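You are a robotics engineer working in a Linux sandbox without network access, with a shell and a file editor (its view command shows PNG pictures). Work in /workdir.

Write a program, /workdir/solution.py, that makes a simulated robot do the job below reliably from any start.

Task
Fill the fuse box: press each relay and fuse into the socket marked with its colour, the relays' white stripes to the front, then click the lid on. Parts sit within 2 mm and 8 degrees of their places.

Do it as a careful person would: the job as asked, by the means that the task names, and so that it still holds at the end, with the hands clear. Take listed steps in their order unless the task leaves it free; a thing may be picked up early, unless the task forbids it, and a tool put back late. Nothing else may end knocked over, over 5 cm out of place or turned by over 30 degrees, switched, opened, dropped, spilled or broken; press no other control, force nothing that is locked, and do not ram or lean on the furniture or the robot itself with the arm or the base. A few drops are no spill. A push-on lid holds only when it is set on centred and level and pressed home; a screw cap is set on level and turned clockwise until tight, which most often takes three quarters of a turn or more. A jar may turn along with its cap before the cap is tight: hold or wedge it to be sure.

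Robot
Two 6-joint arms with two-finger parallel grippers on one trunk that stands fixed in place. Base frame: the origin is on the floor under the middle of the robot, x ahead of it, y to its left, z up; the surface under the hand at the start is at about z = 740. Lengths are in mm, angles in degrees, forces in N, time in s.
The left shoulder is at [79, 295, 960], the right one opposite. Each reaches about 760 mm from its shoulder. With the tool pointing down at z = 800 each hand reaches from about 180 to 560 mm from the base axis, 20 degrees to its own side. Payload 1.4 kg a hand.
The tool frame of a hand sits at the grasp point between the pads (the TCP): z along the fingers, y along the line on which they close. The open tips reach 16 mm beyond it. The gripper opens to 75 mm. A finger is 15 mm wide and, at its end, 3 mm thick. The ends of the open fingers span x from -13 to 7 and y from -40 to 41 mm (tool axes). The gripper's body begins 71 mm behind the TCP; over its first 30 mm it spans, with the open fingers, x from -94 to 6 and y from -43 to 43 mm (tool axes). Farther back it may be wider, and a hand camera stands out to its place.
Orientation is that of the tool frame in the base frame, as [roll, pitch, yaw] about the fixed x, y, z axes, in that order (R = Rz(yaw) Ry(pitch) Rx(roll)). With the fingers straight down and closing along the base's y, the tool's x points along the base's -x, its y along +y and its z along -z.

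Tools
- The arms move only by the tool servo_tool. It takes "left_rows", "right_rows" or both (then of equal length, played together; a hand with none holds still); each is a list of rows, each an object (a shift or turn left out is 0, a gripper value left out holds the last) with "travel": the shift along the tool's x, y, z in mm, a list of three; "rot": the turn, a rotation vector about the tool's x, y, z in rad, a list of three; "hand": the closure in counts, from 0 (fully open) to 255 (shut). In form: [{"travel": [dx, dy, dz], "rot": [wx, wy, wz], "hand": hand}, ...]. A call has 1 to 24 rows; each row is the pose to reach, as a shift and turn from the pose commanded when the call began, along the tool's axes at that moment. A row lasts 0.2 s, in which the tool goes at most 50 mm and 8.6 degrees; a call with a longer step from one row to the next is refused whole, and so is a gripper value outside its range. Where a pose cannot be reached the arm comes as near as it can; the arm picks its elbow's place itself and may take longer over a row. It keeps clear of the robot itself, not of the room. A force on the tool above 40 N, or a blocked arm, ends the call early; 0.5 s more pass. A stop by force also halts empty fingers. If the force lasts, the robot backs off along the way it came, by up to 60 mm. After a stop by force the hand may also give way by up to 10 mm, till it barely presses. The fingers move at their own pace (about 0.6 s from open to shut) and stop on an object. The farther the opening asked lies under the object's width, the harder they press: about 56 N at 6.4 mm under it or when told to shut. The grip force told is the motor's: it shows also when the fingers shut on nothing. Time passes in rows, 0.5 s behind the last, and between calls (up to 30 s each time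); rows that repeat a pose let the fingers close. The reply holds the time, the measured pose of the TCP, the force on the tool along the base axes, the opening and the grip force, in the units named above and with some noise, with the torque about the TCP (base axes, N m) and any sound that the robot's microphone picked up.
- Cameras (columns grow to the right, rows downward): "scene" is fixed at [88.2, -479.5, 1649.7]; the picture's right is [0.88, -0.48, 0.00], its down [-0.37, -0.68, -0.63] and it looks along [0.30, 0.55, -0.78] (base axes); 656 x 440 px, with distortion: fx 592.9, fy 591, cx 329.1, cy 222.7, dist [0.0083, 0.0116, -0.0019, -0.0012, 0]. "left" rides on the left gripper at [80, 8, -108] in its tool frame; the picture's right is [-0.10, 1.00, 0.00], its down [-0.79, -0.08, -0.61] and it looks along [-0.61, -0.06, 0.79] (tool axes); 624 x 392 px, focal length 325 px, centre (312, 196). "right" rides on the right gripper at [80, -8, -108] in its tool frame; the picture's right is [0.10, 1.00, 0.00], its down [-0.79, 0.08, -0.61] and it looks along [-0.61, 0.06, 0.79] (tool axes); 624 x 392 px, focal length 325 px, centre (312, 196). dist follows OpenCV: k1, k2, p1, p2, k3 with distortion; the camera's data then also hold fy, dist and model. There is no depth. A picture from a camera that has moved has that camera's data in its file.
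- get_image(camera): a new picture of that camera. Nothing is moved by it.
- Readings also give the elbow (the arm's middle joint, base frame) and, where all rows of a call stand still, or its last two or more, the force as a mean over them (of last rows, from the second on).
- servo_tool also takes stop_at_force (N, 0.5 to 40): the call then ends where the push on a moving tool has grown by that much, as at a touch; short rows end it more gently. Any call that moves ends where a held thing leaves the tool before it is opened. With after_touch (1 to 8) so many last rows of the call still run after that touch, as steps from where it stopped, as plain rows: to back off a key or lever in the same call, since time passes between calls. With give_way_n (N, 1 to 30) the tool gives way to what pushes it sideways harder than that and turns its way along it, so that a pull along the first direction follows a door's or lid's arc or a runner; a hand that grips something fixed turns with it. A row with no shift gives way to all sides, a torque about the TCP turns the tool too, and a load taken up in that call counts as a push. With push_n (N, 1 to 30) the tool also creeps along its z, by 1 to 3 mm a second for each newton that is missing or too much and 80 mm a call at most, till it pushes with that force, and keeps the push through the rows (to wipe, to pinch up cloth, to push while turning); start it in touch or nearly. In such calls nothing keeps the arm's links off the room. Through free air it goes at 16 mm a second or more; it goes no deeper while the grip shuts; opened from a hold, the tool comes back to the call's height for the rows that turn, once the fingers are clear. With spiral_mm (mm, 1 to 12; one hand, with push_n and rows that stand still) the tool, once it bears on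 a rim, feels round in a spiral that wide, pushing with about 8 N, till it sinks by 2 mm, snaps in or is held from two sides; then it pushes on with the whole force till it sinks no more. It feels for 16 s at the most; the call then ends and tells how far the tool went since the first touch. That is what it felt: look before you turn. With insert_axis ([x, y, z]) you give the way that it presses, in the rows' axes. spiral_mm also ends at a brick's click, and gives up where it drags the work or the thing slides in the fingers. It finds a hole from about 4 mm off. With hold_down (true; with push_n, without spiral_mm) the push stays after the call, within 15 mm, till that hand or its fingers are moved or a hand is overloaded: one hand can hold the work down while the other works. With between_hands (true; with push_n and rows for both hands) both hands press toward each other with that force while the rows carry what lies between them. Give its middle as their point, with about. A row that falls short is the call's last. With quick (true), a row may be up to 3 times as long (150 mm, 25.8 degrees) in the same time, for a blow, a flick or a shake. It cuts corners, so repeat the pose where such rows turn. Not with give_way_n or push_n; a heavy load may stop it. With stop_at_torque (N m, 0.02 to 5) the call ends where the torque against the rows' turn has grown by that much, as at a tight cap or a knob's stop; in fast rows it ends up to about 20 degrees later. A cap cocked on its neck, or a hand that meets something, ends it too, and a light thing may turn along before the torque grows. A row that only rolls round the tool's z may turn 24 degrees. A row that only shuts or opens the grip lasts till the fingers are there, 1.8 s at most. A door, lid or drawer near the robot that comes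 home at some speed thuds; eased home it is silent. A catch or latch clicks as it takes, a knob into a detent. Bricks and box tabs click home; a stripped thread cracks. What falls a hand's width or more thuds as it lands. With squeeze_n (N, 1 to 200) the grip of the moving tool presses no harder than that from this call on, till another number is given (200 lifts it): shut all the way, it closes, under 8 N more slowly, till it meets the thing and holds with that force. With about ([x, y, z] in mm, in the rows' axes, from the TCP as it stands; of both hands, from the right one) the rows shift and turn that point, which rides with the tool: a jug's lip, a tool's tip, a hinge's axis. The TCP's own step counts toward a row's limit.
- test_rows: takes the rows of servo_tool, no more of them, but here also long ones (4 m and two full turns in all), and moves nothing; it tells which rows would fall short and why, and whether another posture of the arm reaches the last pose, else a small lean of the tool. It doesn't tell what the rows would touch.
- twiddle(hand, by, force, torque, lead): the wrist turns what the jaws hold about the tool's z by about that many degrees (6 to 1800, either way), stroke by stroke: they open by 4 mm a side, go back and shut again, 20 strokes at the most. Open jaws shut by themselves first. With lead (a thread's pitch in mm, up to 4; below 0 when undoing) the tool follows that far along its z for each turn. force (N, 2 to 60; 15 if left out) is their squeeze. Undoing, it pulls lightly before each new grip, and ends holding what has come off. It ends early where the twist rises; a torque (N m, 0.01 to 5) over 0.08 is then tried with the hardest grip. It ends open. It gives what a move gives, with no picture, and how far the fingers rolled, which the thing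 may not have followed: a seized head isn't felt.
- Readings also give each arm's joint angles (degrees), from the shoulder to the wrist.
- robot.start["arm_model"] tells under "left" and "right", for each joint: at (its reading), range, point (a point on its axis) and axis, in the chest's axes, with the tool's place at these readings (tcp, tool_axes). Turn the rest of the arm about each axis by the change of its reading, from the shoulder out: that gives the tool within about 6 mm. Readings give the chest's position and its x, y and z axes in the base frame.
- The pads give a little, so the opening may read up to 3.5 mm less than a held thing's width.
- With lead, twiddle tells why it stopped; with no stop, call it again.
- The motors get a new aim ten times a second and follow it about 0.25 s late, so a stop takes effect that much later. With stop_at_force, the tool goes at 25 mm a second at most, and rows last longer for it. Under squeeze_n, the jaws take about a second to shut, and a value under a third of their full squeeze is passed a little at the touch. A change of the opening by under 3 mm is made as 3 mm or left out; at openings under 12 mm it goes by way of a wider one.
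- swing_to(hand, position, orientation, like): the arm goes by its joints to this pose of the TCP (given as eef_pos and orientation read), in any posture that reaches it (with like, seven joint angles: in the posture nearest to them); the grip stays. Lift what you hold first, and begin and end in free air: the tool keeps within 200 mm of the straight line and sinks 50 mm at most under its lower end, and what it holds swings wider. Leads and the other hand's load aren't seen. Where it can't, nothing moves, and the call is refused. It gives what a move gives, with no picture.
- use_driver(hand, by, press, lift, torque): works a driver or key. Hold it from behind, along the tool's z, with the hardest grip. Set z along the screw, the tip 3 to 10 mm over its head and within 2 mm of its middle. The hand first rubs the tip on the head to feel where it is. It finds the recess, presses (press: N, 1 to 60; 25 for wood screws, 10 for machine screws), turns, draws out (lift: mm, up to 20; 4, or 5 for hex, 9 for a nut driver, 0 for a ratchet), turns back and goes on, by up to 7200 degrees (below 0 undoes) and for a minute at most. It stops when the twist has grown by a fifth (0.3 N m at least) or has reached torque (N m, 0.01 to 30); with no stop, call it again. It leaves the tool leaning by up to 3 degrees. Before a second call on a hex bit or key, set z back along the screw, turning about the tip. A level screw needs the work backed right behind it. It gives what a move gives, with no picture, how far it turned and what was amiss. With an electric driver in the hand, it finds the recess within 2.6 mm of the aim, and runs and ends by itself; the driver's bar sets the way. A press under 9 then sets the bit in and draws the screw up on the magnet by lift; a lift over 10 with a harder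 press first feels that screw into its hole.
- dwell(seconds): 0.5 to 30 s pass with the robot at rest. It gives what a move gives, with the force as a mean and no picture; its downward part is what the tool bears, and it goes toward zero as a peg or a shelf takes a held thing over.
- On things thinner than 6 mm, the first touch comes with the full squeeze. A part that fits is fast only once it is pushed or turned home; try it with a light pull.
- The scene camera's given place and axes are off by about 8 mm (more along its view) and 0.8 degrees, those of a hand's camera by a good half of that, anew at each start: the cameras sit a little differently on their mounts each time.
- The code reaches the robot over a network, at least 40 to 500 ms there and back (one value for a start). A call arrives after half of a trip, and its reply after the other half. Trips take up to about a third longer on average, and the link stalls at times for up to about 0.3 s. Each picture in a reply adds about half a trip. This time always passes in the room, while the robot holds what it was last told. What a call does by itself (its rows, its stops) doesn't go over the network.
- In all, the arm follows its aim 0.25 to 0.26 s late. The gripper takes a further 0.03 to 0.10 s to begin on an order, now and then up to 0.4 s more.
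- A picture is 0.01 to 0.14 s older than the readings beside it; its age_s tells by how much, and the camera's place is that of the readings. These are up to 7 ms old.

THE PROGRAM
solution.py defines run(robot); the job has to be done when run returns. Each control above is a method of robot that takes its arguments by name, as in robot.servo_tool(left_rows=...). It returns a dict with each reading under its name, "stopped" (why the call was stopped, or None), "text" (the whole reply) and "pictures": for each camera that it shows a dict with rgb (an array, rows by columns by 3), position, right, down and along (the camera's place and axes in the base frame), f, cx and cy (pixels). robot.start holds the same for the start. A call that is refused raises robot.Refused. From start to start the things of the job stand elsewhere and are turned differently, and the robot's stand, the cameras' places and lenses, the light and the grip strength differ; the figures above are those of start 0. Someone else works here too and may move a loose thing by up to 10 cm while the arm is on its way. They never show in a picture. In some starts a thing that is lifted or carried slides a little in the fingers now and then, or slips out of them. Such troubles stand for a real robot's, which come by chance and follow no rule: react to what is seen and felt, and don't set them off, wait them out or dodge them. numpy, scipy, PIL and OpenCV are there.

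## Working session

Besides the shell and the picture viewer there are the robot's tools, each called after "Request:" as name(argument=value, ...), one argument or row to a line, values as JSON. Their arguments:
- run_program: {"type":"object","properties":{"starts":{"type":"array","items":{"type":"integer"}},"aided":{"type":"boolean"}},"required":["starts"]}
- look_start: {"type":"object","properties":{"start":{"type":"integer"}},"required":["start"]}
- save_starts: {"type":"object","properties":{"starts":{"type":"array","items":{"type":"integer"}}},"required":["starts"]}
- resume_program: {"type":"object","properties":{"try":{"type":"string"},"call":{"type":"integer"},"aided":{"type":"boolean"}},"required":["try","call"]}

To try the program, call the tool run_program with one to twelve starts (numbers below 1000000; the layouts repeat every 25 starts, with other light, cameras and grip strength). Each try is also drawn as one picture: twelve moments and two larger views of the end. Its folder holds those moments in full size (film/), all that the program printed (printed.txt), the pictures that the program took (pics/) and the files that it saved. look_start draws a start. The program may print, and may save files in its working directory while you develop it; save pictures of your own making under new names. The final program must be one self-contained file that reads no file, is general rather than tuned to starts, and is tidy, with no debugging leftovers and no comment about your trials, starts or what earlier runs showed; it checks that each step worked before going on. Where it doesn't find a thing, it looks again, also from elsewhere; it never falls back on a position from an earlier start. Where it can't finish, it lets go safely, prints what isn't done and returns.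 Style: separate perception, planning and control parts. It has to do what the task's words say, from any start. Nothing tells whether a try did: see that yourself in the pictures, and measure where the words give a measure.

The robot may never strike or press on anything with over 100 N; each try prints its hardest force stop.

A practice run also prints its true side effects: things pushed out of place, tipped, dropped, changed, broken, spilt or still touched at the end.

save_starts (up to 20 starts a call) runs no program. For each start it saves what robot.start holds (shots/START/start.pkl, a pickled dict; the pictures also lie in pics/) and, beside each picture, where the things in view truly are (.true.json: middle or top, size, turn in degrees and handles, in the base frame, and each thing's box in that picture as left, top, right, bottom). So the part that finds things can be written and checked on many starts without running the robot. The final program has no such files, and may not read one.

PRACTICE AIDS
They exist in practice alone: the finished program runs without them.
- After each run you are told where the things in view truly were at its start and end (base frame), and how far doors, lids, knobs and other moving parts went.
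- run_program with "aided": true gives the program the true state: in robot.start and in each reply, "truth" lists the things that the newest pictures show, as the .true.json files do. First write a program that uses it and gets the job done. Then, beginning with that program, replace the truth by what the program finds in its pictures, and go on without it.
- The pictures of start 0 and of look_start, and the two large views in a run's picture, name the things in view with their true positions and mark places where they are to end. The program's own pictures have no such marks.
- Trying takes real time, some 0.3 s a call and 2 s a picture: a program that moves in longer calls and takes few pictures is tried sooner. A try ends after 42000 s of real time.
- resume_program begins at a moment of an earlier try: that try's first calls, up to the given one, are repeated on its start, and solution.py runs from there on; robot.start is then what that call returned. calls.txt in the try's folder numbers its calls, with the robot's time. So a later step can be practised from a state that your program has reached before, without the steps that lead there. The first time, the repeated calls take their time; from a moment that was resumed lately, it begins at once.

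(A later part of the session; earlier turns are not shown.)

```bash
cd /workdir; f=$(ls -d runs/* | tail -1)/printed.txt; grep -v "   see\|inhand" $f | grep -v "\]  t=" | cut -c1-200; grep inhand $f | sed -n '1~6p'
```

```text
[9] down t=17.2 p [ 481.6 -203.9  781.7] F [-4.4 -1.6  1.7] gap 25.1 []
[10] shut t=18.8 p [ 482.  -203.9  781.3] F [-2.9 -0.6  1.2] gap 7.8 []
[11] up t=21.0 p [ 483.  -202.4  804.7] F [-1.5 -0.5 -2.2] gap 7.8 []
RESULT fuse (0, 0, 0) IN [ 1.17 -0.19  9.26 -0.16 -0.92  0.17] [498.0, 13.0, 791.0]
RESULT fuse (0, 0, 2.5) out [ 2.85  1.16 11.76 -0.11 -1.37  0.11] [500.0, 15.0, 793.0]
RESULT fuse (1.5, 0, 2.5) out [ 3.75 -0.27 11.54 -0.5  -1.15  0.25] [500.0, 13.0, 793.0]
RESULT fuse (-1.5, 0, 2.5) IN [ 1.1  -0.1   7.48 -0.48 -1.44 -0.08] [498.0, 13.0, 789.0]
RESULT fuse (0, 1.5, 2.5) out [ 2.83  2.35 11.74  0.15 -1.4   0.17] [500.0, 16.0, 793.0]
RESULT fuse (0, -1.5, 2.5) IN [ 1.24 -0.22  7.15  0.03 -0.77  0.2 ] [498.0, 13.0, 789.0]
RESULT fuse (0, 1.5, 0) out [ 3.05  2.7  11.81  0.1  -1.39  0.05] [500.0, 16.0, 793.0]
RESULT fuse (0, -1.5, 0) IN [ 1.3  -0.19  7.94  0.06 -0.69  0.11] [498.0, 13.0, 790.0]
RESULT fuse (0, 0.01, 2.5) IN [ 1.2  -0.13  8.32 -0.53 -0.73  0.18] [498.0, 13.0, 790.0]
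[59] released t=122.1 p [498.1  21.4 809. ] F [-0.5  0.1  0.7] gap 22.9 []
{'name': 'green fuse', 'centre': [498.0, 13.0, 790.0], 'size': [9.0, 30.0, 34.0], 'yaw': -90.0, 'tilt': 1, 'foot_top_z': [773.0, 807.0]}
[63] again t=128.6 p [496.   20.4 809.6] F [4.8 3.6 1.2] gap 7.8 []
[-1.28 -0.17  8.36  0.11 -0.06  0.11]
[66] press t=132.8 p [495.8  20.1 808. ] F [5.4 3.8 5. ] gap 7.8 []
[67] press t=134.7 p [495.5  20.1 805.1] F [1.6 3.1 7.7] gap 7.8 []
[68] press t=136.6 p [495.2  20.  802.7] F [ 1.2  1.2 14.1] gap 7.8 []
[69] press t=138.5 p [494.8  20.2 801. ] F [-4.3 -2.7 16.7] gap 7.8 []
[70] press t=140.4 p [495.2  19.5 796.3] F [-1.  -0.3 21.4] gap 7.8 ['heard: snap']
[-1.29 -0.22 -0.79  0.36 -0.63  0.11]
[72] ease t=143.3 p [495.5  20.  798.2] F [-7.1 -5.   7.8] gap 7.8 []
[-1.24 -0.21 -0.82  0.17 -0.38  0.13]
[74] open t=145.5 p [496.4  21.2 797.3] F [-4.9 -3.9  6.3] gap 22.9 []
{'name': 'green fuse', 'centre': [498.0, 13.0, 781.0], 'size': [9.0, 30.0, 34.0], 'yaw': -90.0, 'tilt': 1, 'foot_top_z': [764.0, 798.0]}
[81] down t=156.0 p [ 537.2 -106.5  783.3] F [ 0.  -0.2  2.7] gap 25.7 []
[82] shut t=157.5 p [ 537.4 -106.   782.9] F [-4.9 -3.2  1.8] gap 7.8 []
[83] up t=159.8 p [ 537.1 -106.4  803.5] F [ 2.6  1.3 -0.8] gap 7.8 []
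RESULT fuse (0, 0, 0) out [ 3.28  1.89 12.88  0.57 -1.67 -0.06] [501.0, 46.0, 793.0]
RESULT fuse (0, 0, 2.5) out [ 2.33  3.63 12.25  0.44 -1.61  0.26] [500.0, 47.0, 793.0]
RESULT fuse (0, 2.5, 3.5) out [ 2.62  2.96 12.21 -0.48 -1.28  0.16] [500.0, 47.0, 793.0]
RESULT fuse (0, -2.5, 3.5) out [ 2.13 -1.7  12.13 -0.27 -1.55  0.2 ] [500.0, 42.0, 793.0]
RESULT fuse (3, 0, 2.5) out [ 4.77  0.7  12.07 -0.3  -1.39  0.18] [502.0, 45.0, 793.0]
RESULT fuse (-3, 0, 2.5) out [-1.11  3.52 12.15  0.2  -1.33 -0.07] [496.0, 47.0, 793.0]
RESULT fuse (0, 0.01, 2.5) out [ 3.23  2.6  12.86  0.12 -1.78  0.16] [501.0, 46.0, 793.0]
not in
[131] down t=257.2 p [444.  373.9 785.4] F [-1.7  1.3  1.1] gap 44.0 []
[132] shut t=258.9 p [444.7 373.8 784.8] F [-0.7  0.8  1.1] gap 27.0 []
[133] up t=261.2 p [444.3 373.4 807.4] F [ 1.9  0.3 -2.6] gap 27.0 []
RESULT relay (0, 0, 0) out [ 1.47 -0.88 11.94  0.28 -0.94 -0.2 ] [554.0, 169.0, 795.0]
RESULT relay (0, 0, 2.5) IN [ 0.13 -0.2   8.46  1.   -0.71 -0.14] [552.0, 170.0, 792.0]
RESULT relay (1.5, 0, 2.5) out [ 3.83 -0.27 11.1   0.7  -0.91  0.04] [556.0, 170.0, 795.0]
RESULT relay (-1.5, 0, 2.5) out [ 2.07 -1.04 11.64  0.44 -1.35  0.06] [554.0, 169.0, 795.0]
RESULT relay (0, 1.5, 2.5) out [ 2.13  0.53 11.67  0.67 -1.3  -0.05] [555.0, 170.0, 795.0]
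RESULT relay (0, -1.5, 2.5) out [ 4.32 -2.99 11.35  0.58 -1.69 -0.05] [556.0, 167.0, 795.0]
RESULT relay (0, 1.5, 0) out [ 2.62  0.12 11.23  0.3  -1.12 -0.08] [555.0, 170.0, 795.0]
RESULT relay (0, -1.5, 0) out [ 4.04 -2.64 11.3   0.64 -1.4   0.23] [556.0, 167.0, 795.0]
RESULT relay (0, 0.01, 2.5) out [ 2.15 -0.56 11.35  0.66 -1.6  -0.17] [554.0, 169.0, 795.0]
not in
   inhand vs guess [ 0.34 -0.22  0.18 -0.14  0.94  0.1 ] sup 0.92 33 sd [1.15 0.13 0.66 0.59 1.45 0.56]
   inhand vs guess [ 0.23 -0.01 -0.05 -0.06  0.19  0.36] sup 0.92 34 sd [1.16 0.14 0.67 0.63 1.45 0.61]
   inhand vs guess [ 0.14 -0.03 -0.04 -0.08 -0.21  0.33] sup 0.92 34 sd [1.16 0.14 0.67 0.63 1.47 0.61]
   inhand vs guess [ 0.13 -0.04 -0.04 -0.09 -0.16  0.3 ] sup 0.92 34 sd [1.16 0.14 0.67 0.64 1.46 0.61]
   inhand vs guess [-0.17 -0.1  -0.23 -0.15  0.93 -0.31] sup 0.95 35 sd [1.15 0.16 0.67 0.61 1.47 0.61]
   inhand vs guess [-0.07 -0.11 -0.28 -0.15  1.14 -0.06] sup 0.95 35 sd [1.15 0.14 0.66 0.58 1.46 0.57]
   inhand vs guess [-0.08 -0.11 -0.27 -0.19  1.25 -0.02] sup 0.95 35 sd [1.15 0.14 0.66 0.59 1.46 0.59]
   inhand vs guess [ 1.41  0.23 -4.81  0.41 -5.05 -0.15] sup 0.95 110 sd [0.39 0.23 0.35 0.55 0.35 0.58]
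   inhand vs guess [ 1.36  0.23 -4.84  0.45 -4.68 -0.2 ] sup 0.96 110 sd [0.39 0.22 0.35 0.54 0.35 0.58]
   inhand vs guess [-1.94  0.36 -4.15  0.44 -1.27 -0.18] sup 0.75 88 sd [0.49 0.24 0.47 0.61 0.51 0.64]
```

```bash
cd /workdir; ls; ls src dev; cat src/a_geometry.py src/b_shapes.py
```

```text
__pycache__
dev
pics
runs
shots
solution.py
src
start0
view
dev:
bundle.py
e1.py
e2.py
e3.py
head.py
kin.py
lib.py
mk.sh
mm.py
mont.py
mont2.py
t1.py
t10.py
t11.py
t12.py
t13.py
t14.py
t15.py
t16.py
t2.py
t3.py
t4.py
t5.py
t6.py
t7.py
t8.py
t9.py
x0.py
x1.py
x1h.py
x2.py
x3.py

src:
a_geometry.py
b_shapes.py
c_vision.py
d_camera.py
m_arm.py
"""Fill a fuse box with relays and fuses, then click its lid on."""
import cv2
import numpy as np
from scipy.ndimage import maximum_filter
from scipy.spatial.transform import Rotation

# ======================================================================================
# Geometry. Lengths are in mm, angles in degrees; a pose is a 4x4 matrix.
# A thing's own frame has x to its rear, y to its left and z up.
# ======================================================================================

X, Y, Z = np.eye(3)


def pose(place=(0, 0, 0), turn=np.eye(3)):
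    matrix = np.eye(4)
    matrix[:3, :3], matrix[:3, 3] = turn, place
    return matrix


def turn_about(vector):
    return Rotation.from_rotvec(vector, degrees=True).as_matrix()


def turn_vector(matrix):
    return Rotation.from_matrix(matrix[:3, :3]).as_rotvec(degrees=True)


def inverse(matrix):
    back = matrix[:3, :3].T
    return pose(-back @ matrix[:3, 3], back)


def apply(matrix, points):
    return np.asarray(points, float) @ matrix[:3, :3].T + matrix[:3, 3]


def shifted(matrix, shift):
    """The same pose, moved along the base axes."""
    return pose(shift) @ matrix


def level_pose(place, yaw):
    return pose(place, turn_about(Z * yaw))


def yaw_of(matrix):
    return np.degrees(np.arctan2(matrix[1, 0] - matrix[0, 1], matrix[0, 0] + matrix[1, 1]))


def difference(first, second):
    """Shift and turn vector, along the base axes, that lead from one pose to another."""
    return second[:3, 3] - first[:3, 3], turn_vector(second[:3, :3] @ first[:3, :3].T)


def unit(vectors):
    return vectors / (np.linalg.norm(vectors, axis=-1, keepdims=True) + 1e-9)


# ======================================================================================
# Perception: what the things look like
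# ======================================================================================

BENCH_Z = 740.0
PAINT = {
    "orange": (240, 115, 35), "yellow": (235, 200, 30), "green": (35, 175, 75),
    "red": (215, 30, 35), "blue": (35, 105, 220), "purple": (115, 55, 175),
    "grey": (150, 150, 150), "black": (45, 45, 45), "white": (230, 230, 230),
    "wood": (160, 134, 96), "holder": (108, 108, 108), "box": (58, 58, 58),
    "socket": (112, 112, 116), "handle": (60, 60, 64), "print": (170, 170, 170),
    "some fuse": (220, 110, 35), "some relay": (110, 105, 115),
}
BRIGHTER = np.ones(3) / np.sqrt(3)
ANY_CONTRAST = np.zeros(3)
CORNER_SIGNS = np.array([(a, b, c) for a in (-1, 1) for b in (-1, 1) for c in (-1, 1)])


def contrast_of(colour):
    """The direction in colour space in which a paint stands out from dull surroundings."""
    chroma = np.array(PAINT[colour], float) - np.mean(PAINT[colour])
    if colour.startswith("some") or np.linalg.norm(chroma) < 50:
        return ANY_CONTRAST
    return unit(chroma)


class Block:
    """A box with rounded edges, set in its shape's frame by a pose.

    creases: edges between two seen faces show too. joined: the top (1) or bottom (-1) edges don't show.
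    """

    def __init__(self, place, size, colour, radius=0.0, creases=False, joined=0, weight=1.0):
        self.pose = pose(place)
        self.half = np.array(size, float) / 2
        self.colour, self.radius, self.creases, self.joined, self.weight = colour, radius, creases, joined, weight

    def corners(self, margin=0.0):
        return apply(self.pose, CORNER_SIGNS * (self.half + margin))

    def faces(self, eye):
        """Outline and paint of each face that is turned to the eye."""
        local = apply(inverse(self.pose), eye)
        for axis in range(3):
            if abs(local[axis]) > self.half[axis]:
                side = CORNER_SIGNS[:, axis] == np.sign(local[axis])
                shade = 0.65 + 0.35 * abs(self.pose[2, axis])
                yield self.corners()[side][[0, 1, 3, 2]], np.array(PAINT[self.colour]) * shade

    def lines(self, eye):
        """The edges seen from the eye: ends, outward direction, radius, contrast, weight."""
        local, core = apply(inverse(self.pose), eye), self.half - self.radius
        for along in range(3):
            a, b = (along + 1) % 3, (along + 2) % 3
            for signs in ((-1, -1), (-1, 1), (1, -1), (1, 1)):
                seen = [s * local[k] > self.half[k] for s, k in zip(signs, (a, b))]
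                out = np.zeros(3)
                out[[a, b]] = signs
                if not any(seen) or (all(seen) and not self.creases) or out[2] * self.joined > 0:
                    continue
                reach = np.eye(3)[along] * core[along]
                ends = apply(self.pose, [out * core - reach, out * core + reach])
                contrast = ANY_CONTRAST if all(seen) else contrast_of(self.colour)
                yield ends, self.pose[:3, :3] @ out, self.radius, contrast, self.weight

    def hides(self, eye, points, margin):
        """Which points lie behind this block, grown by the margin."""
        back = inverse(self.pose)
        start = apply(back, eye)
        ray = apply(back, points) - start + 1e-9
        low, high = (-self.half - margin - start) / ray, (self.half + margin - start) / ray
        enter, leave = np.minimum(low, high).max(1), np.maximum(low, high).min(1)
        return (enter < leave) & (leave > 0) & (enter < 1 - (2 * margin + 2) / np.linalg.norm(ray, axis=1))


class Mark:
    """A printed rectangle on a face; sides names its clean edges: front, rear, left, right."""

    def __init__(self, place, size, colour, sides="frlr", weight=1.0):
        self.pose = pose(place)
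        self.half = np.array([size[0], size[1], 0.0]) / 2
        self.colour, self.sides, self.weight = colour, sides, weight

    def faces(self, eye):
        if apply(inverse(self.pose), eye)[2] > 0:
            yield apply(self.pose, CORNER_SIGNS[[0, 2, 6, 4]] * self.half), np.array(PAINT[self.colour])

    def lines(self, eye):
        if unit(apply(inverse(self.pose), eye))[2] < 0.1:
            return
        for flag, out, along in zip(self.sides, (-X, X, Y, -Y), (Y, Y, X, X)):
            if flag != "-":
                ends = apply(self.pose, [(out - along) * self.half, (out + along) * self.half])
                yield ends, self.pose[:3, :3] @ out, 0.0, BRIGHTER, self.weight


def placed(pieces, where):
    """Fresh pieces of a part, moved to their place in a larger shape."""
    for piece in pieces:
        piece.pose = where @ piece.pose
    return pieces


class Relay:
    """A part's origin is the middle of its body's underside; its pins reach below that."""
    name, colours = "relay", ("black", "grey", "purple")
    length, width, height, pins = 28.0, 28.0, 26.0, 12.0

    @staticmethod
    def pieces(colour):
        return [Block((0, 0, 13), (27.8, 27.8, 26), colour, radius=1.5),
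                Mark((-9.7, 0, 26), (5.35, 22.4), "white"),
                Mark((5, 0, 26), (12, 17), "print" if colour == "grey" else "socket", sides="----")]


class Fuse:
    name, colours = "fuse", ("yellow", "green", "orange", "red", "blue")
    length, width, height, pins = 30.0, 9.0, 22.0, 12.0

    @staticmethod
    def pieces(colour):
        return [Block((0, 0, 9.25), (28.4, 8.1, 18.5), colour, radius=0.5, joined=1),
                Block((0, 0, 20.1), (29.9, 9.2, 3.2), "some fuse", radius=0.5, joined=-1)]


HOLDER_HEIGHT = 20.0
HOLDER_SIZE = {Relay: (104, 160), Fuse: (106, 170)}
HOLDER_SLOTS = {Relay: [(-29, 58), (-29, 0), (-29, -58), (29, 29), (29, -29)],
                Fuse: [(x, y) for x in (-29, 29) for y in (69, 23, -23, -69)]}
BOX_HEIGHT = 36.0
SOCKETS = {Relay: [(31.5, 100.0 - 50 * i) for i in range(5)],
           Fuse: [(-22.55, 30.48 * (3.5 - i)) for i in range(8)]}
LABEL_X = {Relay: 4.4, Fuse: -44.7}


def holder_pieces(kind):
    """A holder's origin is the middle of its top."""
    return [Block((0, 0, -HOLDER_HEIGHT / 2), (*HOLDER_SIZE[kind], HOLDER_HEIGHT), "holder", creases=True)]


def box_pieces():
    """The box's origin is the middle of its printed top."""
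    pieces = [Block((-1, 0, -BOX_HEIGHT / 2), (116, 254, BOX_HEIGHT), "box", weight=0)]
    for x, y in SOCKETS[Fuse]:
        pieces += [Mark((x, y, 0), (31.3, 11.5), "socket", sides="-rlr"),
                   Mark((LABEL_X[Fuse], y, 0), (10.4, 24.5), "some fuse")]
    for x, y in SOCKETS[Relay]:
        pieces += [Mark((x, y, 0), (30.6, 30.6), "socket", sides="-rlr"),
                   Mark((14.1, y, 0), (4.2, 22.5), "white"),
                   Mark((LABEL_X[Relay], y, 0), (10.9, 40.6), "print", sides="f-lr", weight=0.5)]
    return pieces
```

```bash
cd /workdir; cat src/c_vision.py src/d_camera.py
```

```text
# ======================================================================================
# Perception: finding a shape in a picture and fitting its pose
# ======================================================================================

def colour_balance(picture):
    """Gains for red, green and blue that give the bench its usual colour."""
    rgb = picture["rgb"].reshape(-1, 3).astype(float)
    red, green, blue = rgb.T
    wood = (red > 1.07 * green) & (green > 1.12 * blue) & (red < 2.3 * blue) & (red > 60)
    return np.array(PAINT["wood"]) / np.median(rgb[wood], axis=0) if wood.mean() > 0.02 else np.ones(3)


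class View:
    """One picture. told is the camera's pose by the readings; covered marks useless pixels."""

    def __init__(self, picture, balance=np.ones(3)):
        self.rgb = np.minimum(picture["rgb"] * balance, 255 * balance.min()).astype(np.float32)
        self.focal = np.array([picture["f"], picture.get("fy", picture["f"])])
        self.centre = np.array([picture["cx"], picture["cy"]]) - 0.5
        self.distortion = np.array(picture.get("dist", np.zeros(5)), float)
        axes = np.array([picture["right"], picture["down"], picture["along"]]).T
        self.told = pose(picture["position"], Rotation.from_matrix(axes).as_matrix())
        self.covered = np.zeros(self.rgb.shape[:2], np.uint8)

    def pixels(self, points):
        """Where points given in the camera's frame show."""
        flat = points[..., :2] / np.maximum(points[..., 2:], 1e-3)
        if self.distortion.any():
            k1, k2, p1, p2, k3 = self.distortion
            x, y = np.clip(flat[..., 0], -2, 2), np.clip(flat[..., 1], -2, 2)
            r2 = x * x + y * y
            gain = 1 + r2 * (k1 + r2 * (k2 + r2 * k3))
            flat = np.stack([x * gain + 2 * p1 * x * y + p2 * (r2 + 2 * x * x),
                             y * gain + 2 * p2 * x * y + p1 * (r2 + 2 * y * y)], -1)
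        return np.clip(flat * self.focal + self.centre, -5000, 5000)

    def colours(self, pixels, image=None):
        """The picture's values at a two-dimensional array of pixels."""
        image = self.rgb if image is None else image
        return cv2.remap(image, pixels.astype(np.float32), None, cv2.INTER_CUBIC, borderMode=cv2.BORDER_REPLICATE)

    def usable(self, pixels):
        rows, columns = self.covered.shape
        u, v = np.round(pixels[..., 0]).astype(int), np.round(pixels[..., 1]).astype(int)
        inside = (u >= 3) & (u < columns - 3) & (v >= 3) & (v < rows - 3)
        return inside & (self.covered[np.clip(v, 0, rows - 1), np.clip(u, 0, columns - 1)] == 0)

    def cover(self, points, margin=3):
        """Mark the hull of points in the camera's frame as useless."""
        hull = cv2.convexHull(np.round(self.pixels(points)).astype(np.int32))
        cv2.fillConvexPoly(self.covered, hull, 1)
        cv2.polylines(self.covered, [hull], True, 1, 2 * margin + 1)


class EdgePoints:
    """Points along the edges of a shape that show in a view."""
    SPACING = 3.0

    def __init__(self, view, pieces, seen):
        eye = inverse(seen)[:3, 3]
        rows = []
        for owner, piece in enumerate(pieces):
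            for ends, out, radius, contrast, weight in piece.lines(eye) if piece.weight else ():
                length = np.linalg.norm(np.diff(view.pixels(apply(seen, ends)), axis=0))
                if length < 4:
                    continue
                count = int(min((length - 4) / self.SPACING + 1, 60))
                share = (2 + (length - 4) * (np.arange(count) + 0.5) / count) / length
                points = ends[0] + share[:, None] * (ends[1] - ends[0])
                along = unit(ends[1] - ends[0])
                across = unit(np.cross(along, ends[0] - eye))
                across *= np.sign(across @ out)
                rest = np.r_[across, along, contrast, weight, owner]
                rows.append(np.c_[points + radius * across, np.tile(rest, (count, 1))])
        table = np.vstack(rows) if rows else np.zeros((0, 14))
        in_camera = apply(seen, table[:, :3])
        keep = view.usable(view.pixels(in_camera)) & (in_camera[:, 2] > 20)
        for owner, piece in enumerate(pieces):
            if isinstance(piece, Block):
                keep &= ~piece.hides(eye, table[:, :3], 1.0) | (table[:, 13] == owner) | self.rests_on(piece, table)
        table = table[keep]
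        self.points, self.across, self.along = table[:, :3], table[:, 3:6], table[:, 6:9]
        self.contrast, self.weight, self.owner = table[:, 9:12], table[:, 12], table[:, 13].astype(int)

    @staticmethod
    def rests_on(block, table):
        return apply(inverse(block.pose), table[:, :3])[:, 2] > block.half[2] - 0.7

    def normals(self, view, seen):
        """Each point's pixel and the outward direction there."""
        at = view.pixels(apply(seen, self.points))
        normal = unit(view.pixels(apply(seen, self.points + 0.1 * self.along)) - at)[:, ::-1] * (1, -1)
        outward = view.pixels(apply(seen, self.points + 0.1 * self.across)) - at
        return at, normal * np.sign((outward * normal).sum(1))[:, None]

    def search(self, view, seen, reach):
        """For each point: the nearby edge in the picture, its normal, and how clear it is."""
        at, normal = self.normals(view, seen)
        tangent = normal[:, ::-1] * (1, -1)
        steps = np.arange(-2 * reach - 4, 2 * reach + 5) / 2
        line = at[:, None] + steps[None, :, None] * normal[:, None]
        profile = sum(view.colours(line + side * tangent[:, None]) for side in (-1.5, -0.5, 0.5, 1.5)) / 4
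        slope = (profile[:, :-4] + profile[:, 1:-3] - profile[:, 3:-1] - profile[:, 4:]) / 3
        steps = steps[2:-2]
        directed = self.contrast.any(1)[:, None]
        response = np.where(directed, np.einsum("nsc,nc->ns", slope, self.contrast), np.linalg.norm(slope, axis=2))
        middle = response[:, 1:-1]
        peak = (middle >= response[:, :-2]) & (middle > response[:, 2:]) & (middle > 0)
        merit = peak * np.sqrt(np.maximum(middle, 0)) * np.exp(-0.5 * (steps[1:-1] / (0.8 * reach)) ** 2)
        best, each = merit.argmax(1) + 1, np.arange(len(at))
        before, top, after = (response[each, best + k] for k in (-1, 0, 1))
        offset = steps[best] + 0.25 * (before - after) / np.minimum(before - 2 * top + after, -1e-6)
        clear = np.clip((top - 2.5) / 8, 0, 1) * (merit.max(1) > 0)
        return at + np.clip(offset, -reach - 1, reach + 1)[:, None] * normal, normal, clear


class Fit:
    """A shape's pose in the camera's frame, fitted to the edges in a view.

    freedom is how far the pose may be off the guess along and about the shape's x, y and z.
    support is the share of edge points that were found, count how many that is.
    """
    SCATTER = 1.0

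    def __init__(self, view, pieces, guess, freedom, reaches=(7, 5, 3, 2, 2)):
        self.seen, self.support, self.count = guess, 0.0, 0
        stiffness = np.diag(1 / np.array(freedom, float) ** 2)
        for reach in reaches:
            self.edges = EdgePoints(view, pieces, self.seen)
            if len(self.edges.points) < 6:
                self.support, self.count = 0.0, 0
                return
            targets, normals, clear = self.edges.search(view, self.seen, reach)
            for tolerance in (reach, reach / 2, reach / 3.5):
                errors = self.step(view, targets, normals, clear, tolerance, guess, stiffness)
            self.found = (np.abs(errors) < 0.9) & (clear > 0.15)
            self.support, self.count = self.found.mean(), int(self.found.sum())
        self.errors = errors

    def step(self, view, targets, normals, clear, tolerance, guess, stiffness):
        points = self.edges.points
        in_camera = apply(self.seen, points)
        errors = ((targets - view.pixels(in_camera)) * normals).sum(1)
        scaled = normals * view.focal / in_camera[:, 2:]
        push = np.c_[scaled, -(scaled * in_camera[:, :2]).sum(1) / in_camera[:, 2]] @ self.seen[:3, :3]
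        jacobian = np.c_[push, np.cross(points, push) * np.pi / 180]
        weights = self.edges.weight * clear / (1 + (errors / tolerance) ** 2) ** 2 / self.SCATTER ** 2
        off = inverse(guess) @ self.seen
        self.information = jacobian.T @ (jacobian * weights[:, None]) + stiffness
        pull = jacobian.T @ (errors * weights) - stiffness @ np.r_[off[:3, 3], turn_vector(off)]
        change = np.linalg.solve(self.information, pull)
        self.seen = self.seen @ pose(change[:3], turn_about(change[3:]))
        return errors - jacobian @ change


def likely_poses(view, pieces, guess, span, turns=((0, 0, 0),), count=4):
    """The poses, shifted by up to span along the shape's axes, at which most of its edges meet contrast."""
    smooth = cv2.GaussianBlur(view.rgb, (0, 0), 1.5)
    slopes = [cv2.Sobel(smooth, cv2.CV_32F, 1 - k, k, scale=1 / 8) for k in (0, 1)]
    peaks = []
    for turn in turns:
        seen = guess @ pose(turn=turn_about(turn))
        edges = EdgePoints(view, pieces, seen)
        if len(edges.points) < 6:
            continue
        some = slice(None, None, len(edges.points) // 150 + 1)
        step = max(3.5 * np.median(apply(seen, edges.points)[:, 2]) / view.focal[0], max(span) / 12)
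        grid = np.stack(np.meshgrid(*(np.arange(-(s // step), s // step + 1) * step for s in span), indexing="ij"), -1)
        pixels = view.pixels(apply(seen, edges.points[some]) + (grid.reshape(-1, 1, 3) @ guess[:3, :3].T))
        normal, contrast = edges.normals(view, seen)[1][some], edges.contrast[some]
        slope = -sum(view.colours(pixels, slopes[k]) * normal[:, k:k + 1] for k in (0, 1))
        response = np.where(contrast.any(1), (slope * contrast).sum(2), np.linalg.norm(slope, axis=2))
        scores = np.sqrt(np.clip(response, 0, 16)).mean(1).reshape(grid.shape[:3])
        for at in map(tuple, np.argwhere(scores == maximum_filter(scores, 3))):
            peaks.append((scores[at], guess @ pose(grid[at], turn_about(turn))))
    return [place for _, place in sorted(peaks, key=lambda peak: -peak[0])[:count]]


def best_of(fits):
    return max(fits, key=lambda fit: fit.count * fit.support ** 2, default=None)


def align(view, pieces, guess, span, freedom, turns=((0, 0, 0),), enough=0.88):
    """Fit a shape at a guess; where that fails, at the likeliest poses around it."""
    fit = Fit(view, pieces, guess, freedom)
    if fit.support >= enough:
        return fit
    return best_of([fit] + [Fit(view, pieces, start, freedom) for start in likely_poses(view, pieces, guess, span, turns)])


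def tint(rgb):
    """A colour without its brightness."""
    rgb = np.asarray(rgb, np.float32) + 4
    return rgb / rgb.sum(-1, keepdims=True)


def shades(image):
    """How much like wood, how grey and how bright each pixel is; shadows change only the last."""
    near = [np.exp(-((tint(image) - tint(PAINT[name])) ** 2).sum(-1) / 0.065 ** 2) for name in ("wood", "white")]
    return 100 * np.dstack([*near, 0.6 * np.log(image.max(2) + 20.0)]).astype(np.float32)


def draw_flat(pieces, eye, half, cell):
    """A shape on the bench as it shows from the eye on the level plane through its origin."""
    fine = 3
    size = (2 * np.array(half) + 1) * fine
    canvas = np.full((*size, 3), PAINT["wood"], np.uint8)
    order = sorted(pieces, key=lambda piece: (piece.pose[2, 3] + piece.half[2] > 1,
                                              isinstance(piece, Mark), -np.linalg.norm(piece.pose[:3, 3] - eye)))
    for piece in order:
        for outline, paint in piece.faces(eye):
            flat = eye[:2] + (outline[:, :2] - eye[:2]) * (eye[2] / (eye[2] - outline[:, 2:]))
            corners = (flat / cell * fine + (size - 1) / 2)[:, ::-1]
            cv2.fillConvexPoly(canvas, np.round(corners * 16).astype(np.int32), paint.tolist(), shift=4)
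    return cv2.resize(shades(canvas), None, fx=1 / fine, fy=1 / fine, interpolation=cv2.INTER_AREA)


def likeness(image, valid, template):
    """Correlation of a template with the valid part of an image, lowered where little is valid."""
    def slide(picture, kernel):
        return cv2.matchTemplate(np.ascontiguousarray(picture), np.ascontiguousarray(kernel), cv2.TM_CCORR)

    ones = np.ones(template.shape[:2], np.float32)
    template = template - template.mean((0, 1))
    image = (image - image[valid > 0].mean(0)) * valid[..., None]
    count = slide(valid, ones) + 1e-3
    cross, image_spread = slide(image, template), slide((image ** 2).sum(2), ones)
    template_spread = slide(valid, (template ** 2).sum(2))
    for channel in range(image.shape[2]):
        image_sum, template_sum = slide(image[..., channel], ones), slide(valid, template[..., channel])
        cross -= image_sum * template_sum / count
        image_spread -= image_sum ** 2 / count
        template_spread -= template_sum ** 2 / count
    score = cross / np.sqrt(np.maximum(image_spread, 30 * count) * np.maximum(template_spread, 30 * count))
    return score * np.sqrt(np.minimum(count / (0.6 * ones.size), 1))


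def search_bench(view, camera, pieces, guess, span, turns, cell):
    """The likeliest level poses of a shape within span of a guess, tried at some turns; best first."""
    corners = np.vstack([piece.corners() for piece in pieces if isinstance(piece, Block)])
    half = np.ceil((np.abs(corners[:, :2]).max(0) + 14) / cell).astype(int)
    wide = half + int(np.ceil(span / cell))
    grid = np.dstack(np.meshgrid(*(np.arange(-n, n + 1) * cell for n in wide), [0.0], indexing="ij"))
    distance = np.linalg.norm(camera[:3, 3] - guess[:3, 3])
    smooth = cv2.GaussianBlur(shades(view.rgb), (0, 0), max(0.5 * cell * view.focal[0] / distance, 0.5))
    peaks = []
    for turn in turns:
        frame = guess @ level_pose((0, 0, 0), turn)
        in_camera = apply(inverse(camera) @ frame, grid)
        pixels = view.pixels(in_camera)
        valid = (view.usable(pixels) & (in_camera[..., 2] > 20)).astype(np.float32)
        if valid.sum() < 100:
            continue
        template = draw_flat(pieces, apply(inverse(frame), camera[:3, 3]), half, cell)
        scores = likeness(view.colours(pixels, smooth), valid, cv2.GaussianBlur(template, (0, 0), 0.6))
        for at in np.argwhere((scores == cv2.dilate(scores, np.ones((5, 5)))) & (scores > 0.3)):
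            peaks.append((scores[tuple(at)], frame @ pose((*((at - wide + half) * cell), 0))))
    return [place for _, place in sorted(peaks, key=lambda peak: -peak[0])]


def locate(view, camera, pieces, guess, span, turns, cell=3.0):
    """The best fit of a level shape near a guess, or None."""
    freedom = (15, 15, 15, 4, 4, 6)
    fit = best_of(Fit(view, pieces, inverse(camera) @ place, freedom, reaches=(12, 9, 7, 5, 3, 2, 2))
                  for place in search_bench(view, camera, pieces, guess, span, turns, cell)[:6])
    return fit and align(view, pieces, fit.seen, (15, 15, 15), freedom)


# ======================================================================================
# Perception: the hand's own place in its camera
# ======================================================================================

# A finger's outline in the tool frame, y counted outward from its pad: down its back, round the tip, up its far edge.
FINGER_OUTLINE = np.array([(6.1, 20.8, -43.5), (6.0, 7.7, -11.6), (5.8, 3.0, 15.3), (6.5, 0.3, 16.0),
                           (-5.0, 0.1, 16.1), (-18.0, 0.2, 2.1), (-36.5, 1.4, -18.9)])
FINGER_BACKS = [[(6.5, 0, 16), (6, 3, 16), (6, 7.7, -11.6), (6, 0, -11.6)],
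                [(6, 0, -11.6), (6, 7.7, -11.6), (6, 25, -52), (6, 25, -66), (6, 0, -66)]]
FINGER_PAD = [(6.5, 0, 16), (-5, 0, 16), (-18, 0, 2), (-65, 1, -50), (6, 0, -66)]
CROSSBAR = [(10, -75, -61), (10, 75, -61), (10, 75, -100), (10, -75, -100)]


class Edge:
    """A single edge of an outline."""
    weight = 1.0

    def __init__(self, ends, out):
        self.ends, self.out = ends, out

    def lines(self, eye):
        yield self.ends, self.out, 0.0, ANY_CONTRAST, self.weight


def on_finger(points, sign, gap):
    return (np.array(points, float) + Y * gap / 2) * (1, sign, 1)


def fit_fingers(view, mount, gap):
    """The tool frame as the camera really sees it, found from the outline of the fingers."""
    pieces = []
    for sign in (-1, 1):
        outline = on_finger(FINGER_OUTLINE, sign, gap)
        pieces += [Edge(outline[i:i + 2], out) for i, out in enumerate([sign * Y] * 2 + [X + Z] + [-sign * Y] * 3)]
    return align(view, pieces, inverse(mount), (14, 14, 16), (5, 5, 5, 0.01, 0.01, 0.01), enough=1.1)


def cover_hand(view, mount, gap, pads=True):
    """Mask the gripper in a view; without the pads, what lies between them stays in sight."""
    view.covered[:] = 0
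    seen = inverse(mount)
    view.cover(apply(seen, CROSSBAR))
    for sign in (-1, 1):
        for outline in FINGER_BACKS + [FINGER_PAD] * pads:
            view.cover(apply(seen, on_finger(outline, sign, gap)), margin=3 * pads)
```

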